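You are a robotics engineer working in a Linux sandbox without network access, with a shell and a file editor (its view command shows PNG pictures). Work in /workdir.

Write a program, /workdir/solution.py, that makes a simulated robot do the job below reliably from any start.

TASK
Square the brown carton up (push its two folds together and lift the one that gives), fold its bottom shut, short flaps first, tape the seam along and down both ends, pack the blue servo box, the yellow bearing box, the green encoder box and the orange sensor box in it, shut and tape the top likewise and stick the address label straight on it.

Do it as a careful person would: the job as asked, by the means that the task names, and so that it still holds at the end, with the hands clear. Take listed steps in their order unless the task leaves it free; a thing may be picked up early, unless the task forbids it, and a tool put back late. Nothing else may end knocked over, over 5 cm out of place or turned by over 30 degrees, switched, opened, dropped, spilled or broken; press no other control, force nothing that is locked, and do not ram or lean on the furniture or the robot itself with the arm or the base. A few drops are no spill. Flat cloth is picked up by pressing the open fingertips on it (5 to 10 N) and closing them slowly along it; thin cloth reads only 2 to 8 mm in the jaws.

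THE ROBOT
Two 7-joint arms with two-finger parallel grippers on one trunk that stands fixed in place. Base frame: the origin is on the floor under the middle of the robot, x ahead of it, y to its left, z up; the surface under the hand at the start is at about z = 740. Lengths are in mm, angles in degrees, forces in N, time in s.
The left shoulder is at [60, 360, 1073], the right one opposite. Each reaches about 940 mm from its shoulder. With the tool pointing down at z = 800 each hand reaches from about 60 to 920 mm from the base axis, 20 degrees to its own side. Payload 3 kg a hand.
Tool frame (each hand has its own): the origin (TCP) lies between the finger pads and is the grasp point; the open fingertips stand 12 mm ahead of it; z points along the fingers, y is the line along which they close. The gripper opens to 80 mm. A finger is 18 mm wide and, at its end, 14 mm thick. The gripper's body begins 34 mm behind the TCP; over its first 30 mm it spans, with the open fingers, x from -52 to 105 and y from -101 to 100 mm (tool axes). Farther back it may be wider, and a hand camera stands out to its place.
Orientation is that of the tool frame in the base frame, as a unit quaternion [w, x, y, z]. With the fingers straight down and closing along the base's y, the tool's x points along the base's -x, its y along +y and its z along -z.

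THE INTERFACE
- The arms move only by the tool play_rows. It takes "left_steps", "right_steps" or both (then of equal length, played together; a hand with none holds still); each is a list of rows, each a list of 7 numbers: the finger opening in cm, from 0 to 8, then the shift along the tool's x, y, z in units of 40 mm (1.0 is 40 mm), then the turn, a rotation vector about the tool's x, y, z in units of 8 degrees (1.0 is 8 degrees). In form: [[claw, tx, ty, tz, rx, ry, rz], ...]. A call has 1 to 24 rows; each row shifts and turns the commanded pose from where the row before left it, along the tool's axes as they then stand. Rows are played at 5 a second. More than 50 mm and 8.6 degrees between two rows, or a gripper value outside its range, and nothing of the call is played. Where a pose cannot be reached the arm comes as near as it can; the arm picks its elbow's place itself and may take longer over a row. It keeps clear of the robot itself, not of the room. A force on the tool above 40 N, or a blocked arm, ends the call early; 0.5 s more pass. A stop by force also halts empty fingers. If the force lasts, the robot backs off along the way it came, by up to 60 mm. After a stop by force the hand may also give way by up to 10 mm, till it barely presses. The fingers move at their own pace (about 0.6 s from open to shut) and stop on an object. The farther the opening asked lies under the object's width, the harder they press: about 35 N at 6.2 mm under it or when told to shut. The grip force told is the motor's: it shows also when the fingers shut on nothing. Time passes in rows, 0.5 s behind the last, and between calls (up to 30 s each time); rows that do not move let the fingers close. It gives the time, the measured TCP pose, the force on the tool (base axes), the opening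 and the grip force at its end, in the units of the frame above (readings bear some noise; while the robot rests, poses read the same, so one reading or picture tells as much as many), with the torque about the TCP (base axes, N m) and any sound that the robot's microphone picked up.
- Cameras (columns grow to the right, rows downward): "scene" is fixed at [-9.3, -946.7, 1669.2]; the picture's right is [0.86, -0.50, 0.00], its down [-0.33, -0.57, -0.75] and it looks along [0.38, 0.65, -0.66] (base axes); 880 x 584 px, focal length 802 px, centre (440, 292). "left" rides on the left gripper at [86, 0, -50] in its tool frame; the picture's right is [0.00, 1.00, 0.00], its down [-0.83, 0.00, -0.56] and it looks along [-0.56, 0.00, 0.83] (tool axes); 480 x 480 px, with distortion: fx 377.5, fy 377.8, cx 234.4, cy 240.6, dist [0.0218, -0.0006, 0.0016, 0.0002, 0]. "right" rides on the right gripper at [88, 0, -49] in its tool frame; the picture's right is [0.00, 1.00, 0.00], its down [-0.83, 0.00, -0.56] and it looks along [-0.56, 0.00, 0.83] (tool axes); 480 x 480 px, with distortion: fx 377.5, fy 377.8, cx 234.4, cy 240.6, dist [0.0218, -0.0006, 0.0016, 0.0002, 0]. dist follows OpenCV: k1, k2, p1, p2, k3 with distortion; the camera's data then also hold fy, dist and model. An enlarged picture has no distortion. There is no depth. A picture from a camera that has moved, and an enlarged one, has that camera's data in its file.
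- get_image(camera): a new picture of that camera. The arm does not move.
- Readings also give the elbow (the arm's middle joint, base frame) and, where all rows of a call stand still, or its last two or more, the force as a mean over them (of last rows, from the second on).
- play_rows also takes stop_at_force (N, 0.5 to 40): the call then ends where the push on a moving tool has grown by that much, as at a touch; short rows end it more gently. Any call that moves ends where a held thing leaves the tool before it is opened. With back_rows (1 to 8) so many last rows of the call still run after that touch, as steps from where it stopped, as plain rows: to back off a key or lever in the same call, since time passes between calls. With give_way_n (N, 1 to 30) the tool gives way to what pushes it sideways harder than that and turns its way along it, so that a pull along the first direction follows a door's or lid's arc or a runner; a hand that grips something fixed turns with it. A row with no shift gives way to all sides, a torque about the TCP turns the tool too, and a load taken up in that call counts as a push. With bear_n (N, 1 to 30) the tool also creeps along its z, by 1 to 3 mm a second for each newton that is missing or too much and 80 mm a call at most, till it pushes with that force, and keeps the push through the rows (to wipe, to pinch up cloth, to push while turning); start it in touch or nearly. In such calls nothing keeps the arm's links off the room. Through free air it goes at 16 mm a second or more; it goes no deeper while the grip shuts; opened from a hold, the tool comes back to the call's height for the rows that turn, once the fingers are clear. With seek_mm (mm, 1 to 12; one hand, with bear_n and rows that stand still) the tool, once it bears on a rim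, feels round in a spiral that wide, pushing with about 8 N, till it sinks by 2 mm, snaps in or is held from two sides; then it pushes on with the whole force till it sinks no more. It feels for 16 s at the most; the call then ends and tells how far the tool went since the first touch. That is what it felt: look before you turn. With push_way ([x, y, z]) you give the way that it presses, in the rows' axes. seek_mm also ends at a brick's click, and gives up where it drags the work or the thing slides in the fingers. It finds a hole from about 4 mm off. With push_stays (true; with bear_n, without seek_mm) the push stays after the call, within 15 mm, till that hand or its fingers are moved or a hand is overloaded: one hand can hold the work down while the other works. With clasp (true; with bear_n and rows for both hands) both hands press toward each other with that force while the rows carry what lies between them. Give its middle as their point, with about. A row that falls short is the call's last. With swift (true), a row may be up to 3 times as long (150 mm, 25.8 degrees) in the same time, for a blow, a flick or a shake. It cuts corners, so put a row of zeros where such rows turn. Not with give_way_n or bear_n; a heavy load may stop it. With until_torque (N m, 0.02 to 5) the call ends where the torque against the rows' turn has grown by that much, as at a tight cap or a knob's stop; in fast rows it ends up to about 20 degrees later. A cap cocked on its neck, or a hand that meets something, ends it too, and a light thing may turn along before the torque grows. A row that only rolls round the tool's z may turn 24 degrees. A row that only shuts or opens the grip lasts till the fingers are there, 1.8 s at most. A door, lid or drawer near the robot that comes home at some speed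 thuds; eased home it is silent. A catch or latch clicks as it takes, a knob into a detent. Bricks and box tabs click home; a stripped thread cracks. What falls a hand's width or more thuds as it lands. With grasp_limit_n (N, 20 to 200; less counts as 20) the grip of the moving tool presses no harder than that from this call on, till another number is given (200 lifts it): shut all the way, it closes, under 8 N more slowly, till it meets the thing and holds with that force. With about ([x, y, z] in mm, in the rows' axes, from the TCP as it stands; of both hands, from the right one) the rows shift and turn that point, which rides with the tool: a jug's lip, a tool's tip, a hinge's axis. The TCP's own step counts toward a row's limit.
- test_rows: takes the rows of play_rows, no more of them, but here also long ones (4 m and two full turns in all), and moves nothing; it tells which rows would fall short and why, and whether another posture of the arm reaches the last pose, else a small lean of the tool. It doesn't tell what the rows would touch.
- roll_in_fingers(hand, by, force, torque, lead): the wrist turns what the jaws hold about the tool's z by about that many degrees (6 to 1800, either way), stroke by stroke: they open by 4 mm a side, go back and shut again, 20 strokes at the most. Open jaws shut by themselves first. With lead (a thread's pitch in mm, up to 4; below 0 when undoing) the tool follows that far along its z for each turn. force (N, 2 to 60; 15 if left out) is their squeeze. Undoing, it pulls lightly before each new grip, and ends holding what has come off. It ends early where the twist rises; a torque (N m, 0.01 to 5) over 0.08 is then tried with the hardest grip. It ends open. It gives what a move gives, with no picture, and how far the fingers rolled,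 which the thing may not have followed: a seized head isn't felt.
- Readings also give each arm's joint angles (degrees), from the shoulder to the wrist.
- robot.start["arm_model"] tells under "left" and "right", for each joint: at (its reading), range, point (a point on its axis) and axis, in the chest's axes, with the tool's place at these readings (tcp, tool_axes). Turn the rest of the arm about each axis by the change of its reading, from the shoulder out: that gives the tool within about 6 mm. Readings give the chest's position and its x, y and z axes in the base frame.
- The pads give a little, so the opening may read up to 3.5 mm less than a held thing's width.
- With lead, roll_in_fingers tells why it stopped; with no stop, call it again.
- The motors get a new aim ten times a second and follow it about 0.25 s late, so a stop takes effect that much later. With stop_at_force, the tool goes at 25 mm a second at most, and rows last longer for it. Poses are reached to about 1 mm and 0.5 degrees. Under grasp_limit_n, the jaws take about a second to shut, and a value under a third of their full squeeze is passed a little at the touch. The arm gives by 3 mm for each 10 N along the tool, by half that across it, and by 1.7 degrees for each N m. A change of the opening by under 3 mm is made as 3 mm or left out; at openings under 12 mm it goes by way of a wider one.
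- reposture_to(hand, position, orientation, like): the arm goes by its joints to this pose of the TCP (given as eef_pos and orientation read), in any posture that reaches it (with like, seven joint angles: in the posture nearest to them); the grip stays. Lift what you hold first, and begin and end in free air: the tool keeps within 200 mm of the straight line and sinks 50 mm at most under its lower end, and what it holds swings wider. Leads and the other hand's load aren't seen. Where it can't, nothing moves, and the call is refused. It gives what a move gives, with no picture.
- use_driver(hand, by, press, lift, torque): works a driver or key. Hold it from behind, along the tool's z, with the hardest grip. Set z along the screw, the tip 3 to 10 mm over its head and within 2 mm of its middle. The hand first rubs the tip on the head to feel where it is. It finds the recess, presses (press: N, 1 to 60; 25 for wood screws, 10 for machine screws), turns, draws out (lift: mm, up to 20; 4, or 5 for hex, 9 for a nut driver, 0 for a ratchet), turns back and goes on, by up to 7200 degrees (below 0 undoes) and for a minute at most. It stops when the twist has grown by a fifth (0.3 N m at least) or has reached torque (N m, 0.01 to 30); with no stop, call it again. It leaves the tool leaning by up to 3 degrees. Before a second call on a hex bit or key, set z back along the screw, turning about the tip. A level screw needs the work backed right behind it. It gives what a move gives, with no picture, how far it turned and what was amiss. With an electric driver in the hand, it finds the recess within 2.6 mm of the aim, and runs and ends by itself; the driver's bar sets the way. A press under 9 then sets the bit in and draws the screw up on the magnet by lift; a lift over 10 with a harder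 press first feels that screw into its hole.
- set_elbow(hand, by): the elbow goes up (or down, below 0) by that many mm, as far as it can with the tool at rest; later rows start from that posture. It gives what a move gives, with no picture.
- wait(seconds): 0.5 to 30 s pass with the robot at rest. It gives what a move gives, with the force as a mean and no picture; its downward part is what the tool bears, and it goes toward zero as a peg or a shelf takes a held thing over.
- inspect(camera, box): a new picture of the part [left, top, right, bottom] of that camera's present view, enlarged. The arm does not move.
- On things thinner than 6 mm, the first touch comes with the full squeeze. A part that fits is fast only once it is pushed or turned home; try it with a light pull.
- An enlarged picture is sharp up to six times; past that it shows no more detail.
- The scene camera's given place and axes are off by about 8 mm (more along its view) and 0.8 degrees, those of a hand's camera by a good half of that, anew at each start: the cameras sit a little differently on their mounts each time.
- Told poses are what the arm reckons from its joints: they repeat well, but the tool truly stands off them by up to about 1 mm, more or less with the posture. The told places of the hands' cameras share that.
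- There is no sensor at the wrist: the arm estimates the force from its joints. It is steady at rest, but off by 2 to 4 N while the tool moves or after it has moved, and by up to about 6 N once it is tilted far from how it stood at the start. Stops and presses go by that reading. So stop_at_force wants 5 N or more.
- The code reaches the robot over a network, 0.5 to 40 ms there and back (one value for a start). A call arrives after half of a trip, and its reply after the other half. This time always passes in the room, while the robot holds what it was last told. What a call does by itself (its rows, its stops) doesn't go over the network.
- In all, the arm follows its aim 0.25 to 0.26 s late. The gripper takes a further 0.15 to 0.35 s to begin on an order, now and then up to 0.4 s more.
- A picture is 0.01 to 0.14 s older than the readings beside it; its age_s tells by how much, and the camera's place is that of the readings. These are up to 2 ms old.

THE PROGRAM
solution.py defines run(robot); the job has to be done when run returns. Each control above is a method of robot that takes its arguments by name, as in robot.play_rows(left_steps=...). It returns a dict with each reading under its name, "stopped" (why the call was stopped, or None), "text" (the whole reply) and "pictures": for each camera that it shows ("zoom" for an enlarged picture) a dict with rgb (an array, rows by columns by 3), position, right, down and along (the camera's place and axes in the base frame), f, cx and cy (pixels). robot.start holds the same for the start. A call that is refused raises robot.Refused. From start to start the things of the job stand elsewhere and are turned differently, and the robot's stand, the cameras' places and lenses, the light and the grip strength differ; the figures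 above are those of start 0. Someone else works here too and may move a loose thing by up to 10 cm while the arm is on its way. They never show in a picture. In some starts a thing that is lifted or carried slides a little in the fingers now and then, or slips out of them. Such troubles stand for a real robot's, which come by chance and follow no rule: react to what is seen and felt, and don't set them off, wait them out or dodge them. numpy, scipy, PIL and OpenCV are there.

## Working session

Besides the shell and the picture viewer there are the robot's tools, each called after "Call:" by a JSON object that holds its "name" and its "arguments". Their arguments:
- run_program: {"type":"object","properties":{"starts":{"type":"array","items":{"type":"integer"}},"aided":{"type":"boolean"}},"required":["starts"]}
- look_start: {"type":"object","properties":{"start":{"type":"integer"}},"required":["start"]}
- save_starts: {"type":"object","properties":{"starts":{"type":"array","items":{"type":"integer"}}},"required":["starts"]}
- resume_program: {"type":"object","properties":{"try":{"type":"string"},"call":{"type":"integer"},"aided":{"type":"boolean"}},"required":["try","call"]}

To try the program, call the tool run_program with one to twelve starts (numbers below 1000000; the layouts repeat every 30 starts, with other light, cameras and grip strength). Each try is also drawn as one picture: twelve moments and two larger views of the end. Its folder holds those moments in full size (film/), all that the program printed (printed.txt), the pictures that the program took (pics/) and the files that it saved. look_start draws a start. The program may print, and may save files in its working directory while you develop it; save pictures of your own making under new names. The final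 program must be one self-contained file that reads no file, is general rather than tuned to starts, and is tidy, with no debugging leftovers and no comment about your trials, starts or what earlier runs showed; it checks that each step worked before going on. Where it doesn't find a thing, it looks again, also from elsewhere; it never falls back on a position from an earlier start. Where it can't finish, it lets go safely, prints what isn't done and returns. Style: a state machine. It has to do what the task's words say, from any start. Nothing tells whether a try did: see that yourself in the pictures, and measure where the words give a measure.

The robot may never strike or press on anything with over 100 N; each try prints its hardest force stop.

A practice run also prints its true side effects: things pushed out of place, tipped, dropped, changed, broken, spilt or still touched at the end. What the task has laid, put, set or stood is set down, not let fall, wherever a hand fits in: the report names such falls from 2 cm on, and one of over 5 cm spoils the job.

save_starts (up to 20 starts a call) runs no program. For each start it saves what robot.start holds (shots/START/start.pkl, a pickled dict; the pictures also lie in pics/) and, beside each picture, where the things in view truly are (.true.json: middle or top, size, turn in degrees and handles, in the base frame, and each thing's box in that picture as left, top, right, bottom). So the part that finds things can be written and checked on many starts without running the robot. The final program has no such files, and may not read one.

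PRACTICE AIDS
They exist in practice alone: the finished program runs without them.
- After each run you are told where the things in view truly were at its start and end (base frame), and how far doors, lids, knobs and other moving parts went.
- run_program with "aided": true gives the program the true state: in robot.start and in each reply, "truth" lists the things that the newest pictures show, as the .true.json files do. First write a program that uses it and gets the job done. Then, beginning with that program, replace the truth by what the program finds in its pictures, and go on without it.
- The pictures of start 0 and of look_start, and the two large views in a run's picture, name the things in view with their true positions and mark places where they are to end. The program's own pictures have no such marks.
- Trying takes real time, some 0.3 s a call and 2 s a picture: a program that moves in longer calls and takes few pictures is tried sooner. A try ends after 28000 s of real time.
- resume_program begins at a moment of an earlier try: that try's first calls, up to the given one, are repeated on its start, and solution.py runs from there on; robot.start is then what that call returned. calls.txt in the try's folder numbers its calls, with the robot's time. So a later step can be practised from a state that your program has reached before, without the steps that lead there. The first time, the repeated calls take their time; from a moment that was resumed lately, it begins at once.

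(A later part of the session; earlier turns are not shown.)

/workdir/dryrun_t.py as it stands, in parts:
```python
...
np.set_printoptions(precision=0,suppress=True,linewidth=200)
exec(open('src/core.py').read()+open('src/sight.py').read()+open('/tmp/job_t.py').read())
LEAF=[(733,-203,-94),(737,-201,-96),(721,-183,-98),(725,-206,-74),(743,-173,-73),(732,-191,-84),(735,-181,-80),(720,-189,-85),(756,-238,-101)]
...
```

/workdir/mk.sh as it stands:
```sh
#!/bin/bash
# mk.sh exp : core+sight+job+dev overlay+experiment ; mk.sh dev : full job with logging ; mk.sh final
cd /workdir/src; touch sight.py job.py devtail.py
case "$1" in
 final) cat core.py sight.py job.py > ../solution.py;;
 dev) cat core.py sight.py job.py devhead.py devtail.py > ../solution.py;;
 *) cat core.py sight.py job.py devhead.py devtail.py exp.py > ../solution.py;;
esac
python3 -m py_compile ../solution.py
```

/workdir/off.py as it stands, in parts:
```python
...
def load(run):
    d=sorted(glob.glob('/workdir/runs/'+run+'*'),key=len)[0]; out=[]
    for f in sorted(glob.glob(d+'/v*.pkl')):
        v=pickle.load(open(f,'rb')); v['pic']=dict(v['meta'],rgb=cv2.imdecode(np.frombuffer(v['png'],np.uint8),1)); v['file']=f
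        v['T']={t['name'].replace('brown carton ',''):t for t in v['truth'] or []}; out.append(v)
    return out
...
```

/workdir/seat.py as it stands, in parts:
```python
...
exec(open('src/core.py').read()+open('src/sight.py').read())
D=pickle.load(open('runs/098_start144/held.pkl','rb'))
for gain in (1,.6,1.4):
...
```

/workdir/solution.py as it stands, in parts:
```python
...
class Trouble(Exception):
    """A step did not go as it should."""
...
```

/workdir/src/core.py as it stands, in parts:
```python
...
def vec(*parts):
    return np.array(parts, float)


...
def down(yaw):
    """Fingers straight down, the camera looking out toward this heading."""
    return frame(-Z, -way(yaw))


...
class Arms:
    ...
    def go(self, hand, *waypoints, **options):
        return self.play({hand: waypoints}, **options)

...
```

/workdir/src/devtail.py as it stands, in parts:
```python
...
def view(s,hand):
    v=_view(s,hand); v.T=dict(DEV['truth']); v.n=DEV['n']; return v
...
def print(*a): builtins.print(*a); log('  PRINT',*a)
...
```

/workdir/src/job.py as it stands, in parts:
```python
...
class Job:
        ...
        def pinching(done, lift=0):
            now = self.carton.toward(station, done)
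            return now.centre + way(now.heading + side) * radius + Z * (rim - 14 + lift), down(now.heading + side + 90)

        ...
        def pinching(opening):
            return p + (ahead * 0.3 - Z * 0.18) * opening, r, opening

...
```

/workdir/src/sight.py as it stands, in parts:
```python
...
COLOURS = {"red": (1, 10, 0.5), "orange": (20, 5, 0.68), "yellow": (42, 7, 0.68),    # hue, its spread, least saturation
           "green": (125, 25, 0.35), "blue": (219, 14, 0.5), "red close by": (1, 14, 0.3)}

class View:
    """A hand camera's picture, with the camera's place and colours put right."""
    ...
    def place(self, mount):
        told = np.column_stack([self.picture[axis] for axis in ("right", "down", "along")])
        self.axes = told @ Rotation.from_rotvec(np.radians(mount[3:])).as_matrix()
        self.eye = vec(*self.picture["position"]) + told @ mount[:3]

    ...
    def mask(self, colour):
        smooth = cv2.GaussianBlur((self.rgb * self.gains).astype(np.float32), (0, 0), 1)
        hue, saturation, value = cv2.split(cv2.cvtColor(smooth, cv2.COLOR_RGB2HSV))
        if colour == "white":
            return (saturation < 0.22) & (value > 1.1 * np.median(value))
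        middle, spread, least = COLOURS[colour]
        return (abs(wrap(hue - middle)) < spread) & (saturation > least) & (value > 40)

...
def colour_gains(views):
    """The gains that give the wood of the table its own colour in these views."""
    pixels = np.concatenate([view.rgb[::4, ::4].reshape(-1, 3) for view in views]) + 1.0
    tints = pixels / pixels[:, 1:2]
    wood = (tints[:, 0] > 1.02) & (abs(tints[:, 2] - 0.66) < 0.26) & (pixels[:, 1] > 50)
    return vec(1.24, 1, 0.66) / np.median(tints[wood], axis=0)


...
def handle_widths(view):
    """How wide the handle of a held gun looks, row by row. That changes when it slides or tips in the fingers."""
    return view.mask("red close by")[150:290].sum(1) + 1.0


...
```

```bash
cd /workdir && cat > seat2.py <<'EOF'
import glob,json,sys
exec(open('src/core.py').read()+open('src/sight.py').read())
rows=[]
for s in range(156,168):
    fs=sorted(glob.glob(f'runs/103_start{s}/pics/*_right.png')); held=[]
    for f in fs:
        rgb=cv2.imread(f)[...,::-1]
        c=rgb[180:260,200:280].reshape(-1,3).mean(0)
        if c[0]>1.6*c[1] and c[2]>.6*c[1]:
            held.append((f,View(dict(json.load(open(f[:-3]+'json')),rgb=rgb))))
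    W=[handle_widths(v) for f,v in held]
    print(s,[(f.split('/')[-1][:3],int(np.median(w))) for (f,v),w in zip(held,W)][:10])
    if s in(159,160,161,167):
        ims=[]
        for f,v in held[:4]:
            im=v.rgb[...,::-1].copy(); cs=cv2.findContours(v.mask('red close by').astype(np.uint8),cv2.RETR_LIST,cv2.CHAIN_APPROX_SIMPLE)[0]; cv2.drawContours(im,cs,-1,(0,255,0),2)
            im=cv2.resize(im,(260,260),interpolation=cv2.INTER_AREA); cv2.putText(im,f'{s} '+f.split('/')[-1][:3],(4,20),0,.6,(0,255,255),2); ims.append(im)
        rows.append(np.hstack(ims+[ims[0]*0]*(4-len(ims))))
cv2.imwrite('m.png',np.vstack(rows))
fs=sorted(glob.glob('runs/103_start166/pics/*_right.png')); n=[int(f.split('/')[-1].split('_')[0]) for f in fs]
sel=[f for f,k in zip(fs,n) if 505<k<590][:12]; ims=[]
for f in sel:
    im=cv2.resize(cv2.imread(f),(330,330),interpolation=cv2.INTER_AREA); cv2.putText(im,f.split('/')[-1][:3],(4,20),0,.6,(0,255,255),2); ims.append(im)
ims+=[ims[0]*0]*(12-len(ims))
cv2.imwrite('m2.png',np.vstack([np.hstack(ims[i:i+4]) for i in (0,4,8)]))
EOF
python3 seat2.py; sed -n 520,566p runs/103_start166/calls.txt | tr '\n' ';'
```

```text
156 [('143', 88), ('148', 280), ('158', 283), ('538', 89), ('542', 278), ('551', 278)]
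157 [('144', 86), ('149', 276), ('159', 286), ('499', 86), ('504', 273), ('513', 272)]
158 [('144', 85), ('149', 274), ('159', 275), ('500', 85), ('504', 279), ('513', 280)]
159 [('145', 91), ('149', 273), ('159', 295), ('540', 90), ('544', 271), ('553', 200), ('581', 91), ('586', 271), ('614', 91), ('619', 215)]
160 [('145', 93), ('150', 32), ('160', 35), ('190', 94), ('195', 58), ('205', 36), ('234', 93), ('238', 30), ('248', 50), ('277', 94)]
161 [('144', 93), ('149', 13), ('159', 3), ('189', 93), ('194', 21), ('203', 3), ('233', 92), ('237', 12), ('247', 12), ('289', 94)]
162 [('144', 77), ('149', 183), ('159', 200), ('500', 77), ('504', 184), ('514', 199)]
163 [('144', 84), ('149', 259), ('159', 264), ('499', 84), ('503', 251), ('512', 247)]
164 [('144', 82), ('149', 243), ('159', 253), ('501', 82), ('505', 241), ('514', 247)]
165 [('145', 79), ('150', 223), ('160', 225), ('500', 80), ('504', 226), ('514', 228)]
166 [('144', 81), ('149', 231), ('159', 237), ('500', 80), ('504', 232), ('513', 229)]
167 [('144', 98), ('149', 1), ('159', 4), ('189', 99), ('194', 1), ('204', 1), ('233', 99), ('237', 1), ('247', 3), ('289', 97)]
520 1132.8 s get_image;521 1134.1 s reposture_to;522 1135.0 s play_rows;523 1135.0 s get_image;524 1140.7 s play_rows;525 1141.8 s play_rows;526 1143.2 s play_rows;527 1145.7 s play_rows;528 1146.4 s play_rows;529 1150.9 s play_rows;530 1152.1 s play_rows;531 1152.1 s get_image;532 1156.6 s play_rows;533 1157.5 s reposture_to;534 1159.0 s play_rows;535 1163.3 s play_rows;536 1166.0 s play_rows;537 1170.3 s play_rows;538 1172.2 s play_rows;539 1173.8 s play_rows;540 1174.5 s play_rows;541 1176.4 s play_rows;542 1178.3 s play_rows;543 1179.0 s play_rows;544 1180.8 s play_rows;545 1183.0 s play_rows;546 1183.7 s play_rows;547 1184.8 s play_rows;548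 1189.8 s reposture_to;549 1191.9 s play_rows;550 1194.8 s reposture_to;551 1195.7 s play_rows;552 1195.7 s get_image;553 1195.7 s get_image;554 1199.7 s reposture_to;555 1202.9 s reposture_to;556 1203.8 s play_rows;557 1203.8 s get_image;558 1205.1 s reposture_to;559 1206.0 s play_rows;560 1206.0 s get_image;561 1207.3 s reposture_to;562 1208.2 s play_rows;563 1208.2 s get_image;564 1209.6 s reposture_to;565 1210.5 s play_rows;566 1210.6 s get_image;
```

View /workdir/m.png

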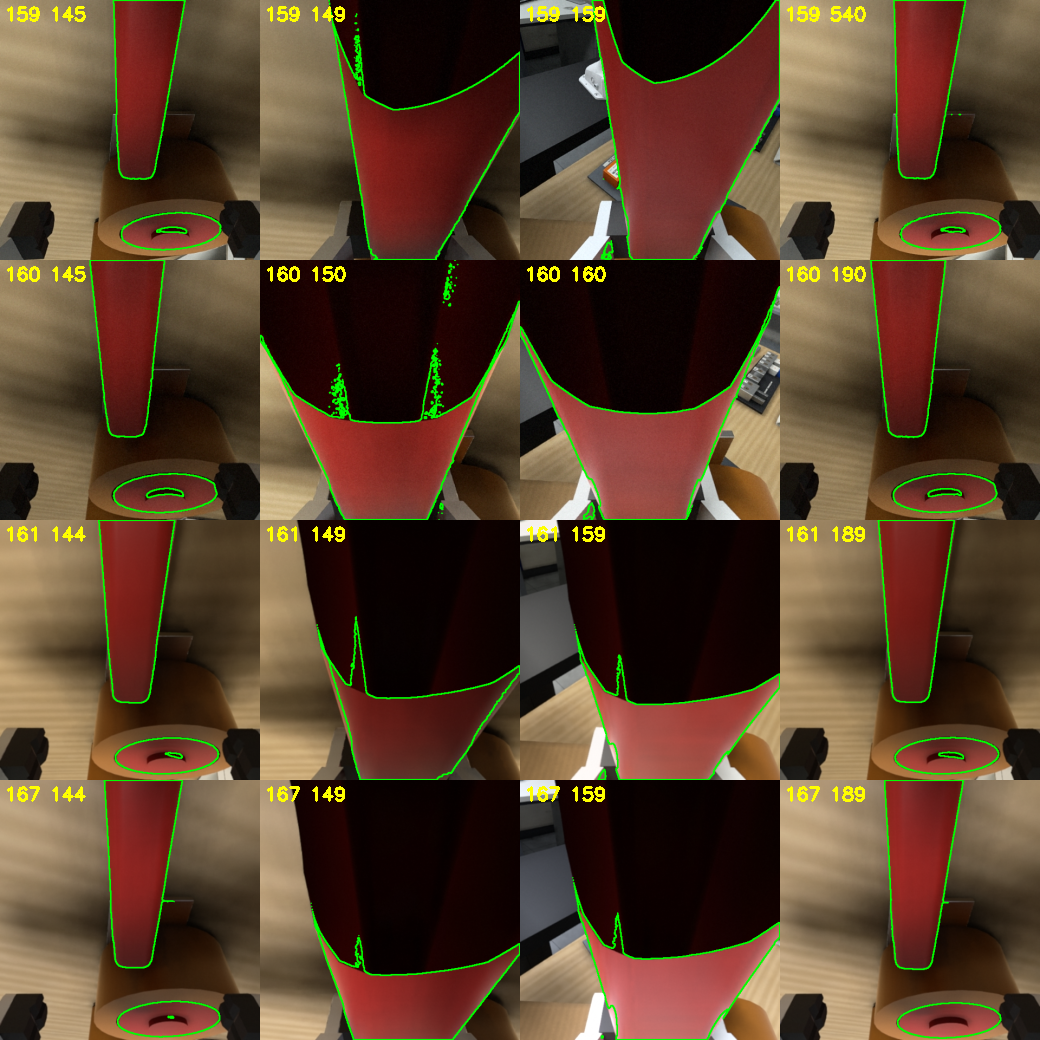

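View /workdir/m2.png

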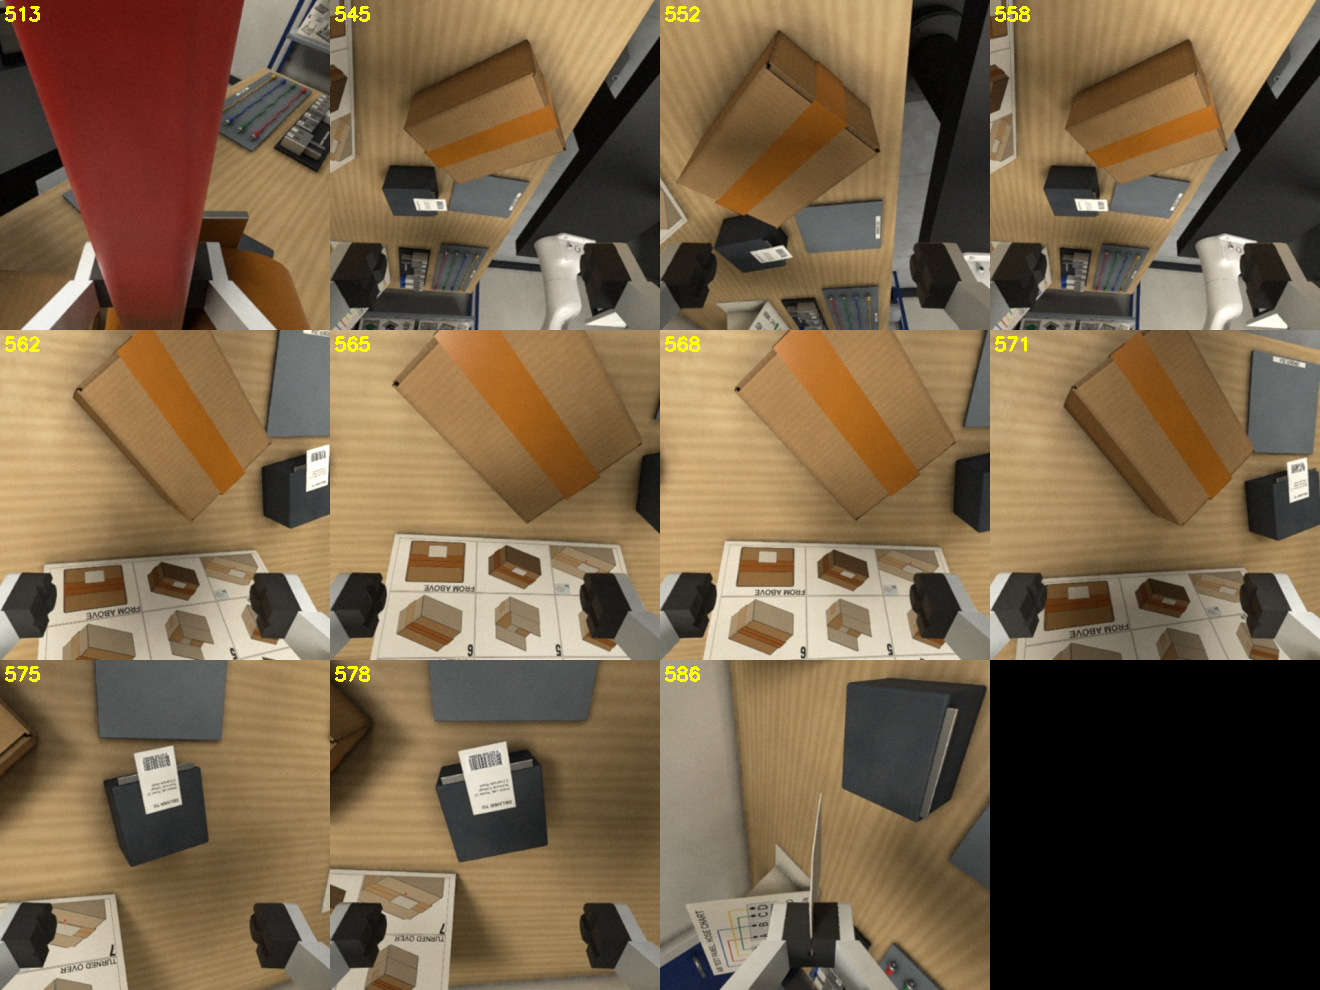

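```bash
cd /workdir && cat > seat3.py <<'EOF'
import glob,json,sys,pickle
exec(open('src/core.py').read()+open('src/sight.py').read())
def hw(view):
    red, green, blue = cv2.split(cv2.GaussianBlur((view.rgb * view.gains).astype(np.float32), (0, 0), 2)[150:290])
    return ((red > 1.5 * green + 1) & (red + blue > 2.4 * green)).sum(1) + 1.0
for s in range(156,168):
    fs=sorted(glob.glob(f'runs/103_start{s}/pics/*_right.png'),key=lambda f:int(f.split('/')[-1].split('_')[0])); held=[]
    gains=colour_gains([View(dict(json.load(open(f[:-3]+'json')),rgb=cv2.imread(f)[...,::-1])) for f in fs[1:5]])
    for f in fs:
        meta=json.load(open(f[:-3]+'json')); rgb=cv2.imread(f)[...,::-1]; v=View(dict(meta,rgb=rgb),gains=gains)
        w=hw(v); z=meta['position'][2]
        if np.median(w)>110 and (z<830 or z>950): held.append((f.split('/')[-1][:3],z<830,w))
    out=[]
    for a,b in zip(held,held[1:]):
        if a[1] and not b[1]: out.append('%s:%d>%d %.3f'%(a[0],np.median(a[2]),np.median(b[2]),np.median(abs(b[2]/a[2]-1))))
    print(s,' | '.join(out))
D=pickle.load(open('runs/098_start144/held.pkl','rb')); V=[View(d['pic']) for d in D]; ref=hw(V[5])
print([(d['tag'],round(float(np.median(abs(hw(v)/ref-1))),3)) for d,v in zip(D,V)])
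fs=sorted(glob.glob('runs/103_start166/pics/*.png'),key=lambda f:int(f.split('/')[-1].split('_')[0]))
sel=[f for f in fs if 585<int(f.split('/')[-1].split('_')[0])][:5]+sorted(glob.glob('runs/103_start166/film/*'))[-1:]; ims=[]
for f in sel:
    im=cv2.resize(cv2.imread(f),(480,480),interpolation=cv2.INTER_AREA); cv2.putText(im,f.split('/')[-1],(4,20),0,.6,(0,255,255),2); ims.append(im)
cv2.imwrite('m2.png',np.vstack([np.hstack(ims[i:i+3]) for i in (0,3)]))
EOF
python3 seat3.py
```

```text
156 148:293>280 0.044 | 542:296>277 0.069
157 149:285>281 0.022 | 504:278>272 0.017
158 149:275>273 0.026 | 504:292>280 0.039
159 149:310>298 0.043 | 544:319>322 0.022 | 619:319>309 0.030 | 660:321>308 0.039 | 701:320>305 0.047
160 150:379>372 0.023 | 195:384>370 0.040 | 238:375>362 0.040 | 282:376>362 0.038 | 324:374>361 0.036 | 367:383>375 0.025 | 409:374>364 0.029 | 451:372>366 0.020 | 493:369>359 0.026 | 534:382>370 0.035 | 576:368>352 0.045 | 617:368>359 0.026
161 149:371>375 0.013 | 194:371>376 0.013 | 237:372>378 0.016 | 293:372>385 0.035 | 336:372>377 0.016 | 378:373>372 0.003 | 433:374>374 0.003 | 475:362>373 0.030 | 516:363>378 0.043 | 558:372>373 0.005
162 149:200>203 0.021 | 504:202>199 0.016
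163 149:263>263 0.014 | 503:254>250 0.031
164 149:247>253 0.008 | 505:243>250 0.013
165 150:226>224 0.010 | 504:228>226 0.012
166 149:234>234 0.025 | 504:235>232 0.019
167 149:388>376 0.031 | 194:390>378 0.028 | 237:383>376 0.018 | 294:388>379 0.023 | 336:394>376 0.045 | 378:386>375 0.026 | 420:391>376 0.036 | 462:390>381 0.023 | 517:387>380 0.020 | 558:392>380 0.030 | 600:392>378 0.036 | 641:388>376 0.033
[((0, 12, 0), 0.335), ((-12, 0, 0), 0.028), ((0, 6, 8), 0.374), ((-8, 8, -8), 0.094), ((-20, 14, 15), 0.526), ((0, 0, 0), 0.0), (6, 0.027), (7, 0.019), (8, 0.008), (9, 0.008), (10, 0.008), (11, 0.008), (12, 0.007), (13, 0.015), (14, 0.022), (15, 0.004), (16, 0.015), (17, 0.011), (18, 0.011), (19, 0.029)]
```

View /workdir/m2.png

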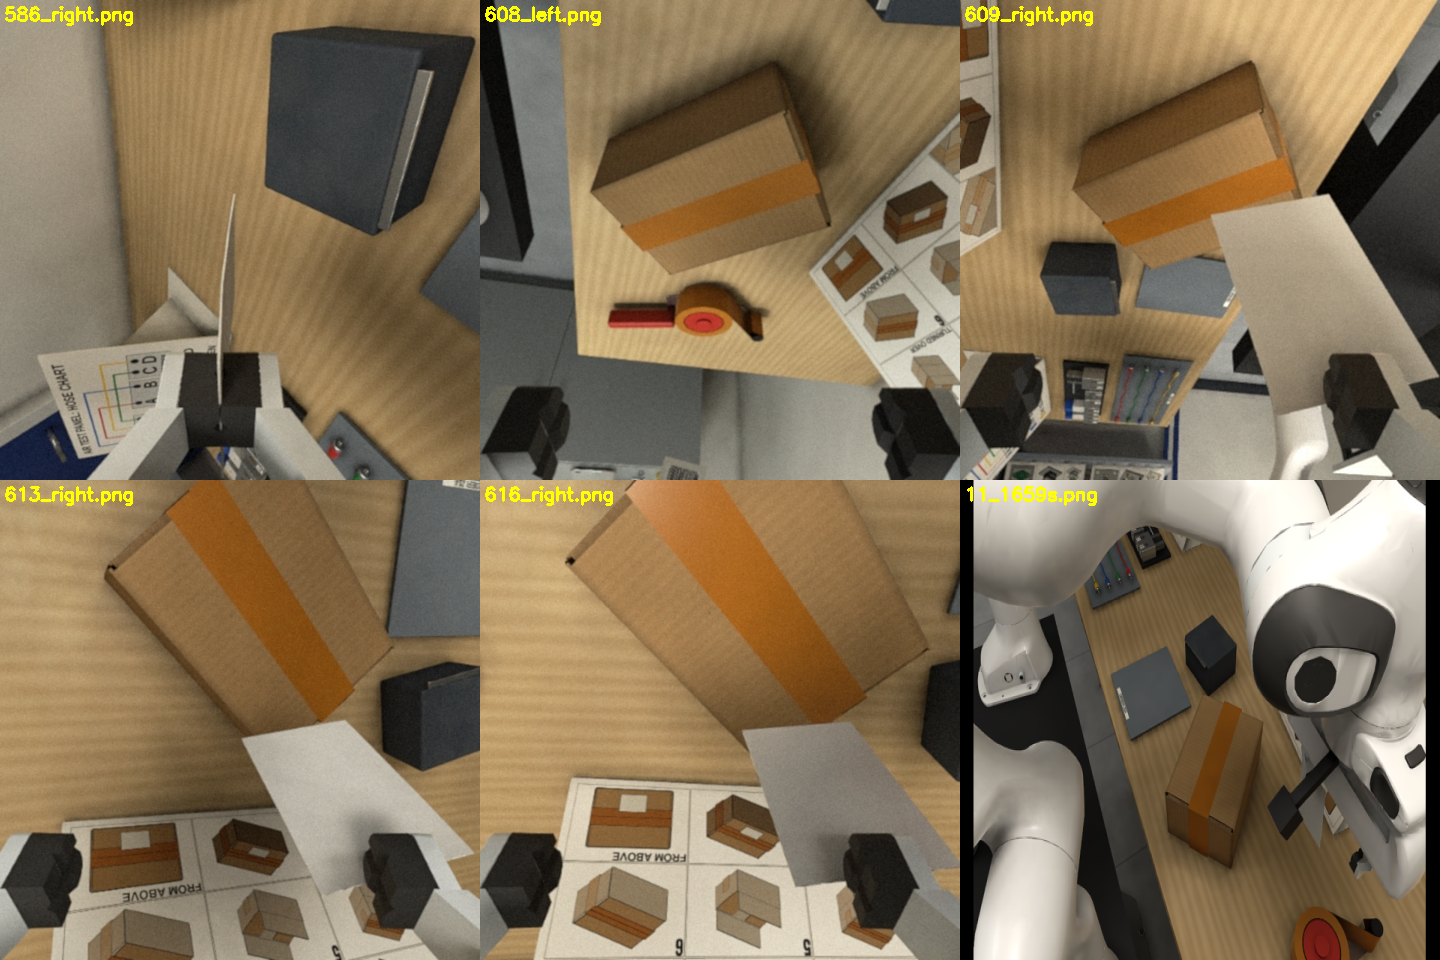

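```bash
cd /workdir && grep -n "handle_widths\|red close by\|gun_seat\|0\.08" src/*.py && sed -n "$(grep -n 'def handle_widths' src/sight.py | cut -d: -f1),+22p" src/sight.py && diff <(sed -n "/def take_label/,/def stick_label/p" old/job_095.py) <(sed -n "/def take_label/,/def stick_label/p" src/job.py)
```

```text
src/job.py:33:        self.label = self.gun = self.gun_home = self.gun_seat = self.box = None
src/job.py:284:                            (109.5, (0, 0), -15, 26), lambda done: np.interp(done, [0, 0.08, 0.92, 1], [853, 910, 910, 900]))
src/job.py:466:        self.gun_seat = handle_widths(self.view("right"))
src/job.py:548:        if np.median(abs(handle_widths(self.view("right")) / self.gun_seat - 1)) > 0.08:
src/sight.py:5:           "green": (125, 25, 0.35), "blue": (219, 14, 0.5), "red close by": (1, 14, 0.3)}
src/sight.py:448:def handle_widths(view):
src/sight.py:450:    return view.mask("red close by")[150:290].sum(1) + 1.0
def handle_widths(view):
    """How wide the handle of a held gun looks, row by row. That changes when it slides or tips in the fingers."""
    return view.mask("red close by")[150:290].sum(1) + 1.0


def find_label(views, spot, reach):
    """The address label, lying flat at the height of a spot and within reach of it."""
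    middles = []
    for view in views:
        for pixel in view.patches("white"):
            middle = view.on_level([pixel], spot[2])[0]
            if np.linalg.norm(middle - spot) < reach and all(np.linalg.norm(middle - m) > 8 for m in middles):
                middles.append(middle)
    seeds = [Solid(middle, np.eye(3), vec(75, 50, 0.1), []) for middle in middles]
    label = best_solid([Outlines(view) for view in views], seeds, 90)
    return label and replace(label, axes=rot(Z, wrap(label.heading, 180)))


def find_box(outlines, name):
    """A box that two of the views show, on whichever face it lies."""
    rays = [(each.view.eye, each.view.axes @ bearing) for each in outlines
            for middle in each.view.patches(name)[:2] for bearing in each.view.bearings([middle])]
    tops = []
16,17c16,18
<         below = pinching(50)[0]
<         arms.go("right", (vec(450, -50, 1080), down(90)), (below + back * 60 + Z * 100, r, 50), (below + back * 40, r))
---
>         before = pinching(50)[0] - ahead * 30
>         arms.go("right", (vec(450, -50, 1080), down(90)), (before + Z * 140, r, 50), (before + Z * 30, r))
>         arms.go("right", (before, r), step=10)
```

```bash
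cd /workdir && sed -n "/def take_label/,/def run/p" src/job.py | head -260
```

```text
    def take_label(self):
        """Pinches the end of the label that stands out over its feeder, and peels it off.

        The hand draws back while it shuts, so that the lower finger bends the label up and doesn't shove it along.
        """
        arms, label = self.arms, self.see_label(self.label.centre, 130)
        if label is None:
            raise Trouble("the label is not to be seen")
        ahead = way(label.heading)
        p, r = self.at_label(label.centre - ahead * 22 + Z * 9, ahead, 42)
        back = -r[:, 2]

        def pinching(opening):
            return p + (ahead * 0.3 - Z * 0.18) * opening, r, opening

        before = pinching(50)[0] - ahead * 30
        arms.go("right", (vec(450, -50, 1080), down(90)), (before + Z * 140, r, 50), (before + Z * 30, r))
        arms.go("right", (before, r), step=10)
        arms.go("right", pinching(50), step=10, rest=1)
        arms.go("right", *map(pinching, (40, 30, 20, 10, 0)), step=2)
        arms.grip("right", 0)
        self.holding = "label"
        arms.go("right", (p + back * 10 + Z * 15, r), (p + back * 25 + Z * 40, r), (p + back * 40 + Z * 60, r), step=5)
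        arms.go("right", (at_height(p + back * 40, 1000), r), rest=1)
        if find_label([self.view("right")], label.centre, 25):
            self.holding = None
            raise Trouble("the label is still on its feeder")
        return "stick_label"

    def stick_label(self):
        """Lays the label lengthwise on a long flap, its free end first, and presses it on."""
        arms, carton = self.arms, self.carton

        def laying(behind, up):
            return self.at_label(carton.point(behind - 35, LABEL_SIDE, LID + up), -way(carton.heading), 70)

        arms.go("right", laying(10, 160))
        arms.settle("right", laying(10, 160))
        arms.go("right", laying(10, 75), step=20)
        path = ((13, 66), (26, 57), (36, 50), (44, 41), (49, 30), (52, 16))
        arms.go("right", *[laying(*point) for point in path], step=5, rest=1)
        arms.grip("right", 14)
        self.holding = None
        arms.go("right", laying(60, 13), laying(72, 15), laying(72, 60), step=4)
        middle, r = carton.point(0, LABEL_SIDE, LID + 12), down(carton.heading - 90)
        for opening in (0, 26, 50):
            arms.go("right", (middle + Z * 12, r, opening), step=20, rest=3)
            arms.go("right", (middle - Z * 8, r), step=2, stop_at_force=8)
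            arms.go("right", (middle + Z * 12, r), step=12)
        arms.shift("right", Z * 120)
        return "survey"

    def check_label(self):
        label = self.see_label(self.carton.point(0, LABEL_SIDE, LID), 70)
        if label is None:
            return "take_label"
        askew = abs(wrap(label.heading - self.carton.heading, 180))
        print("The carton is packed, taped and labelled." if askew < 6 else f"Not done: the label is {askew:.0f} degrees askew.")
        return "done"


def run(robot):
```

```bash
cd /workdir && python3 - <<'EOF'
import re
s=open('src/sight.py').read()
s=s.replace(', "red close by": (1, 14, 0.3)}','}')
s=s.replace('''    return view.mask("red close by")[150:290].sum(1) + 1.0
''','''    red, green, blue = cv2.split(cv2.GaussianBlur((view.rgb * view.gains).astype(np.float32), (0, 0), 2)[150:290])
    return ((red > 1.5 * green + 1) & (red + blue > 2.4 * green)).sum(1) + 1.0
''')
open('src/sight.py','w').write(s)
j=open('src/job.py').read()
j=j.replace("/ self.gun_seat - 1)) > 0.08:","/ self.gun_seat - 1)) > 0.18:")
old='''        before = pinching(50)[0] - ahead * 30
        arms.go("right", (vec(450, -50, 1080), down(90)), (before + Z * 140, r, 50), (before + Z * 30, r))
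        arms.go("right", (before, r), step=10)
'''
new='''        below = pinching(50)[0]
        arms.go("right", (vec(450, -50, 1080), down(90)), (below + back * 60 + Z * 100, r, 50), (below + back * 40, r))
'''
assert old in j
j=j.replace(old,new)
open('src/job.py','w').write(j)
EOF
sed -n 440,620p src/job.py; cat seat3.py; sed -n 1,8p src/sight.py
```

```text
        gun = next(filter(None, map(self.see_gun, spots)), None)
        if gun and self.gun_away:
            gun = self.see_gun(at_height(gun.centre + gun.axes[:, 0] * 88, 770))
        if gun is None:
            raise Trouble("the tape gun is not to be seen")
        self.gun, up = gun, round(gun.axes[2, 2])
        if up > 0:
            return "drag_gun" if self.gun_away and not gun.near(self.gun_home.station, 45, 20) else "take_gun"
        return "flip_gun" if up < 0 and gun.near(GUN_STATION, 30, 15) else "drag_gun"

    def grip_gun(self, pose, width, like=None, limit=200):
        arms, (p, r) = self.arms, pose
        arms.settle("right", (p + Z * 220, r), like)
        arms.go("right", (p + Z * 50, r), rest=1)
        self.look_closely(self.gun)
        arms.go("right", (p + Z * 40, r, width + 21))
        if arms.go("right", pose, step=5, stop_at_force=10):
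            raise Trouble("something is in the way of the fingers")
        if abs(arms.grip("right", 0, limit) - width) > 3 + width / 20:
            raise Trouble("the fingers missed the gun")

    def take_gun(self):
        """Tips the gun up on its nose before lifting it: held flat, it would droop in the jaws."""
        gun = self.gun
        self.grip_gun(self.at_gun(gun), 21, [-45, 0, 35, 150, 60, 40, -70])
        self.holding, self.gun_away, self.gun_home = "gun", True, self.gun_home or gun
        self.gun_seat = handle_widths(self.view("right"))
        self.arms.go("right", *[self.at_gun(gun, pitch) for pitch in range(5, 61, 5)], step=20)
        self.arms.go("right", self.at_gun(gun, 60, 200), step=20)
        return "return_gun" if self.carton.stance in self.taped else "tape"

    def return_gun(self):
        """Stands the gun on its nose and lays it down, feeling for the table in case it has slid in the fingers."""
        arms, gun = self.arms, self.gun_home
        arms.go("right", self.at_gun(gun, 60, 220), self.at_gun(gun, 60, 45), step=30)
        arms.go("right", self.at_gun(gun, 60, 1), step=5, stop_at_force=10)
        lift = arms.aim["right"][0][2] - self.at_gun(gun, 60)[0][2]
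        arms.go("right", *[self.at_gun(gun, pitch, 1 + (lift - 1) * pitch / 60) for pitch in range(55, 5, -5)], step=20)
        arms.go("right", self.at_gun(gun, 5, 1), self.at_gun(gun, 0, 1), step=4, rest=1, stop_at_force=15)
        arms.grip("right", 42)
        self.holding, self.gun_away = None, False
        arms.go("right", self.at_gun(gun, 10, 10), self.at_gun(gun, 30, 180))
        return "survey"

    def drag_gun(self):
        """Drags the gun home, or, if it has fallen over, to where there is room. From its edge it is leaned onto its plate."""
        arms, gun, up = self.arms, self.gun, round(self.gun.axes[2, 2])
        station = self.gun_home.station if up > 0 else GUN_STATION
        handle, plate, roll = (vec(52, 0, 0), 6, 21), (vec(60, 12, -27), 0, 55), (GUN_HUB * (1, 1, 0) - Z * 2, 44, 54)
        point, above, width = {1: handle, -1: plate, 0: roll}[up]

        def dragging(done):
            now = gun.toward(station, done)
            return now.centre + now.axes @ point + Z * above, down(now.heading)

        self.grip_gun(dragging(0), width)
        arms.go("right", *map(dragging, np.linspace(0, 1, 9)), step=12, turn=4, rest=1)
        if up == 0:
            (p, r), over = dragging(1), -gun.toward(station).axes[:, 2]
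            edge = at_height(p + over * 25, TABLE + 1)
            leans = [rot(np.cross(Z, over), angle) for angle in range(9, 46, 9)]
            arms.go("right", *[(edge + lean @ (p - edge), lean @ r) for lean in leans], turn=4.5, rest=1)
        arms.grip("right", 80)
        arms.shift("right", -70 * arms.aim["right"][1][:, 2], step=10)
        arms.rise("right", 980)
        return "survey"

    def flip_gun(self):
        """Lifts the upturned gun by its butt till it hangs from the fingers, and lays it down the other way round."""
        arms, gun, butt = self.arms, self.gun, vec(-45, 0, -3)
        laid = replace(gun, centre=at_height(gun.centre, TABLE + 29), axes=rot(Z, gun.heading))

        def raised(lying, pitch, lift):
            nose = lying.centre + lying.axes @ GUN_NOSE
            return nose + rot(way(lying.heading + 90), pitch) @ lying.axes @ (butt - GUN_NOSE) + Z * lift

        def hand(turn, tilt):
            return tilted(way(gun.heading + turn), tilt)

        self.grip_gun((raised(gun, 0, 0), hand(0, 5)), 21, limit=25)
        arms.go("right", *[(raised(gun, pitch, pitch / 3), hand(0, 5)) for pitch in range(10, 81, 10)], step=15)
        arms.go("right", *[(raised(laid, 80, 35), r) for r in (hand(-90, 5), hand(-180, 5), hand(-180, -48))], step=15, turn=6)
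        arms.go("right", *[(raised(laid, pitch, 2), hand(-180, -0.6 * pitch)) for pitch in range(80, -1, -10)], step=12, rest=1)
        arms.grip("right", 44)
        arms.rise("right", 980)
        return "survey"

    def tape(self):
        """Rolls the tape up the far end, along the seam and down the near end, while the left hand holds the flaps."""
        arms, carton, lid = self.arms, self.carton, self.carton.point(0, 0, LID)
        toward, left = -way(carton.heading), way(carton.heading + 90)

        def rolling(along, up, lean, aside=0):
            shaft = -Z * cosd(lean) - toward * sind(lean)
            axes = frame(-left, shaft)
            return lid + toward * along + Z * up - left * aside + axes @ (GUN_GRIP[0] - ROLLER), axes @ GUN_GRIP[1]

        def roll(*path, step=6):
            arms.go("right", *[rolling(*point) for point in path], step=step, turn=4, rest=1)

        clear = rolling(-140, 110, 10, 130)
        arms.go("right", clear)
        arms.settle("right", clear, [-35, 30, 36, 95, 57, 100, 55])
        hold, r = lid + toward * 92 + Z * 12, tilted(toward, -8)
        arms.settle("left", (hold + Z * 150 + left * 60, r), [55, 25, -15, 105, 10, 55, 80])
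        arms.go("left", (hold + Z * 110, r, 56), (hold + Z * 65, r))
        arms.go("left", (hold - Z * 6, r), step=10, rest=2)
        arms.go("right", rolling(-140, 70, 10), rolling(-138, 20, 10))
        if np.median(abs(handle_widths(self.view("right")) / self.gun_seat - 1)) > 0.18:
            raise Trouble("the gun has slid in the fingers")
        self.fresh_tape = True
        roll((-132, -50, 10), step=15)
        roll((-114, -50, 10))
        roll((-110, -5, 10))
        roll((-113, 3, 12), (-113, 9, 17), (-111, 12.5, 21), (-106, 12, 23), (-104, 8.5, 23), (-95, 8, 23))
        arms.shift("left", Z * 30, step=10)
        hold, r = lid + left * 63, tilted(left, -32)
        arms.go("left", (hold + Z * 60 + left * 40, r, 40), placed(hold + Z * 15, r, TIP_CAMERA_EDGE))
        arms.go("left", placed(hold - Z * 8, r, TIP_CAMERA_EDGE), step=6, rest=2)
        roll((-70, 7.5, 25), (-25, 7, 32), step=8)
        arms.settle("right", arms.aim["right"], [-5, 0, -3, 138, 57, 105, 0])
        roll((0, 6.5, 35), (60, 6, 45), (106, 4, 56), step=8)
        roll((114, 5, 64), (120, 3, 72), (125, 0, 78), (131, -3, 82), (132, -10, 82))
        roll((126, -12, 82), (121, -13, 82), (119, -52, 80))
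        roll((135, -50, 75))
        arms.shift("left", Z * 25, step=15)
        arms.go("left", (hold + Z * 150 + left * 60, tilted(left, 5)))
        roll((140, -45, 50), (150, -40, 35), (160, 0, 25), (160, 40, 20), (160, 80, 10))
        self.carton = replace(carton, flaps=TAPED_DOWN)
        return "return_gun"

    def check_tape(self):
        """The tape has to lie all along the seam and well down both ends."""
        carton, seam, tails = self.carton, [], []
        for hand, end in SIGN.items():
            view = self.look(hand, carton.point(215 * end, 110 * end, 290), carton.point(90 * end, 0, 40))
            seam.append(taped_places(view, carton, [(ahead, LID) for ahead in range(-100, 101, 10)]))
            tails.append(taped_places(view, carton, [(end * (END + 3), LID - below) for below in range(12, 41, 4)]))
        if np.any(seam, axis=0).all() and np.all(tails):
            self.taped.append(carton.stance)
        else:
            print("check_tape: the tape falls short")
            self.carton = self.last_seen = replace(carton, flaps=FOLDED)
        self.fresh_tape = False
        return "survey"

    # ------------------------------------------------------------ packing

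    def see_boxes(self, spot):
        """Looks at a spot from three sides. Notes the boxes that lie in the carton, and gives the others."""
        self.arms.settle("left", PARK["left"])
        outlines = [Outlines(self.look("right", spot + offset, spot, 0))
                    for offset in (vec(-100, -35, 310), vec(0, -150, 310), vec(80, -65, 330))]
        seen = {name: find_box(outlines, name) for name in BOX_SIZES if name not in self.packed}
        self.packed.update({name: box for name, box in seen.items() if box and self.carton.holds(box)})
        return {name: box for name, box in seen.items() if box and name not in self.packed}

    def count_boxes(self):
        if self.box:
            self.see_boxes(self.carton.centre)
        return "pick_box" if len(self.packed) < len(BOX_SIZES) else "survey"

    @staticmethod
    def at_box(box, side, lift=0):
        return at_height(box.centre, box.top - BOX_DEPTH + lift), tilted(way(side), BOX_TILT)

    def find_boxes(self):
        """The boxes that are still to be packed. Where they have strayed, they are looked at again from close by."""
        for spot in (vec(390, 135, 770), vec(400, -30, 770), vec(370, 280, 770), vec(540, 0, 770), vec(430, -420, 770)):
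            boxes = self.see_boxes(spot)
            if boxes:
                middle = np.mean([box.centre for box in boxes.values()], axis=0)
                return boxes if np.linalg.norm(middle - spot) < 105 else self.see_boxes(middle) or boxes
        return {}

    def grips(self, boxes):
        """The ways to take one of the boxes, the best first: the box, the camera's side, the width in the jaws,
        and the room between the hand and the carton."""
        feeder = Solid(at_height(self.label.centre + self.label.axes[:, 0] * 34, TABLE), self.label.axes, vec(145, 120, 152), [])
        carton = Solid(self.carton.centre, rot(Z, self.carton.heading), vec(228, 296, 256), [])
        shoulder = self.arms.chest + self.arms.model["left"]["point"][1]
import glob,json,sys,pickle
exec(open('src/core.py').read()+open('src/sight.py').read())
def hw(view):
    red, green, blue = cv2.split(cv2.GaussianBlur((view.rgb * view.gains).astype(np.float32), (0, 0), 2)[150:290])
    return ((red > 1.5 * green + 1) & (red + blue > 2.4 * green)).sum(1) + 1.0
for s in range(156,168):
    fs=sorted(glob.glob(f'runs/103_start{s}/pics/*_right.png'),key=lambda f:int(f.split('/')[-1].split('_')[0])); held=[]
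    gains=colour_gains([View(dict(json.load(open(f[:-3]+'json')),rgb=cv2.imread(f)[...,::-1])) for f in fs[1:5]])
    for f in fs:
        meta=json.load(open(f[:-3]+'json')); rgb=cv2.imread(f)[...,::-1]; v=View(dict(meta,rgb=rgb),gains=gains)
        w=hw(v); z=meta['position'][2]
        if np.median(w)>110 and (z<830 or z>950): held.append((f.split('/')[-1][:3],z<830,w))
    out=[]
    for a,b in zip(held,held[1:]):
        if a[1] and not b[1]: out.append('%s:%d>%d %.3f'%(a[0],np.median(a[2]),np.median(b[2]),np.median(abs(b[2]/a[2]-1))))
    print(s,' | '.join(out))
D=pickle.load(open('runs/098_start144/held.pkl','rb')); V=[View(d['pic']) for d in D]; ref=hw(V[5])
print([(d['tag'],round(float(np.median(abs(hw(v)/ref-1))),3)) for d,v in zip(D,V)])
fs=sorted(glob.glob('runs/103_start166/pics/*.png'),key=lambda f:int(f.split('/')[-1].split('_')[0]))
sel=[f for f in fs if 585<int(f.split('/')[-1].split('_')[0])][:5]+sorted(glob.glob('runs/103_start166/film/*'))[-1:]; ims=[]
for f in sel:
    im=cv2.resize(cv2.imread(f),(480,480),interpolation=cv2.INTER_AREA); cv2.putText(im,f.split('/')[-1],(4,20),0,.6,(0,255,255),2); ims.append(im)
cv2.imwrite('m2.png',np.vstack([np.hstack(ims[i:i+3]) for i in (0,3)]))

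# ---------------------------------------------------------------- cameras

COLOURS = {"red": (1, 10, 0.5), "orange": (20, 5, 0.68), "yellow": (42, 7, 0.68),    # hue, its spread, least saturation
           "green": (125, 25, 0.35), "blue": (219, 14, 0.5)}


class View:
```

```bash
cd /workdir && python3 - <<'EOF'
j=open('src/job.py').read()
old='''        if np.median(abs(handle_widths(self.view("right")) / self.gun_seat - 1)) > 0.18:
            raise Trouble("the gun has slid in the fingers")
        self.fresh_tape = True
'''
new='''        if np.median(abs(handle_widths(self.view("right")) / self.gun_seat - 1)) > 0.18 and self.regrips < 2:
            self.regrips += 1
            raise Trouble("the gun has slid in the fingers")
        self.fresh_tape, self.regrips = True, 0
'''
assert old in j
j=j.replace(old,new)
old='''        self.label = self.gun = self.gun_home = self.gun_seat = self.box = None
'''
j=j.replace(old,old+'''        self.regrips = 0
''')
open('src/job.py','w').write(j)
EOF
sed -n 22,100p src/job.py; timeout 100 python3 dryrun.py | tail -5; ./mk.sh final; python3 -c "
import ast;ast.parse(open('solution.py').read())"; python3 - <<'EOF'
import glob,json
exec(open('/workdir/solution.py').read())
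f=sorted(glob.glob('/workdir/runs/103_start160/pics/*_right.png'))[5]
v=View(dict(json.load(open(f[:-3]+'json')),rgb=cv2.imread(f)[...,::-1].copy()))
print(handle_widths(v).shape, v.gains)
EOF
cp solution.py old/final_104.py; cp src/job.py old/job_104.py; wc -l solution.py
```

```text
    TRIES = 12

    def __init__(self, robot):
        self.arms = Arms(robot)
        self.lenses = {hand: () for hand in HANDS}
        self.first_looks = itertools.cycle((vec(440, 120, 770), vec(490, 90, 770), vec(470, 160, 770)))
        self.carton = self.last_seen = Carton("lying", *FLAT_STATION, shear=2)
        self.taped = []
        self.packed = {}
        self.blocked = []
        self.holding, self.gun_away, self.fresh_tape = None, False, False
        self.label = self.gun = self.gun_home = self.gun_seat = self.box = None
        self.regrips = 0

    def run(self, state="calibrate"):
        visits = Counter()
        while state != "done":
            visits[state, len(self.taped), len(self.packed)] += state != "survey"
            if visits[state, len(self.taped), len(self.packed)] > self.TRIES:
                print(f"Gave up at '{state}'. Not done: {self.undone()}.")
                break
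            state = self.step(state)
        for _ in range(self.TRIES):
            state = self.step("recover")
            if state in ("return_gun", "return_box"):
                self.step(state)
            elif self.step("withdraw") == "done":
                break

    def step(self, state):
        """Runs one state. Whatever goes wrong in it, the hands are lifted clear next."""
        try:
            return getattr(self, state)()
        except Exception as trouble:
            print(f"{state}: {trouble}")
            if "left the tool" in str(trouble):
                self.holding = None
            return "recover"

    def undone(self):
        steps = ["shutting and taping the bottom"] * ("bottom up" not in self.taped)
        steps += [f"packing the {name} box" for name in BOX_SIZES if name not in self.packed]
        steps += ["shutting and taping the top"] * ("upright" not in self.taped)
        return ", ".join(steps + ["the label"])

    def recover(self):
        """Lifts the hands clear. A thing that is still in the fingers is dealt with first."""
        self.arms.wait(1.5)
        if self.holding != "label" and self.arms.opening("right") < 10:
            self.holding = None
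        for hand in sorted(HANDS, key=lambda hand: -self.arms.aim[hand][0][2]):
            if hand == "right" and self.holding:
                self.arms.rise(hand, min(self.arms.aim[hand][0][2] + 110, 1150) if self.holding == "gun" else 1040)
            else:
                self.arms.grip(hand, self.arms.opening(hand) + 12)
                self.arms.rise(hand, 1040, back=15)
                if self.holding == "gun":    # straight aside first: by its joints, the arm would swing into the gun
                    self.arms.shift(hand, Y * max(150 - self.arms.aim[hand][0][1], 0), step=30)
                self.arms.settle(hand, PARK[hand])
        return {"gun": "return_gun", "box": "return_box", "label": "stick_label", None: "survey"}[self.holding]

    def withdraw(self):
        for hand in HANDS:
            self.arms.settle(hand, PARK[hand])
        return "done"

    # ------------------------------------------------------------ looking

    def view(self, hand):
        return View(self.arms.picture(hand), *self.lenses[hand])

    def aim_camera(self, hand, eye, target, yaw=None):
        pose = looking(eye, target, yaw)
        self.arms.settle(hand, pose)
        self.arms.go(hand, (*pose, 80), rest=1 if self.arms.jaws[hand] > 60 else 5)

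    def look(self, hand, eye, target, yaw=None):
        self.aim_camera(hand, eye, target, yaw)
        return self.view(hand)
== check_label t=938
The carton is packed, taped and labelled.
== recover t=947
== withdraw t=952
t=955
(140,) [1. 1. 1.]
1516 solution.py
```

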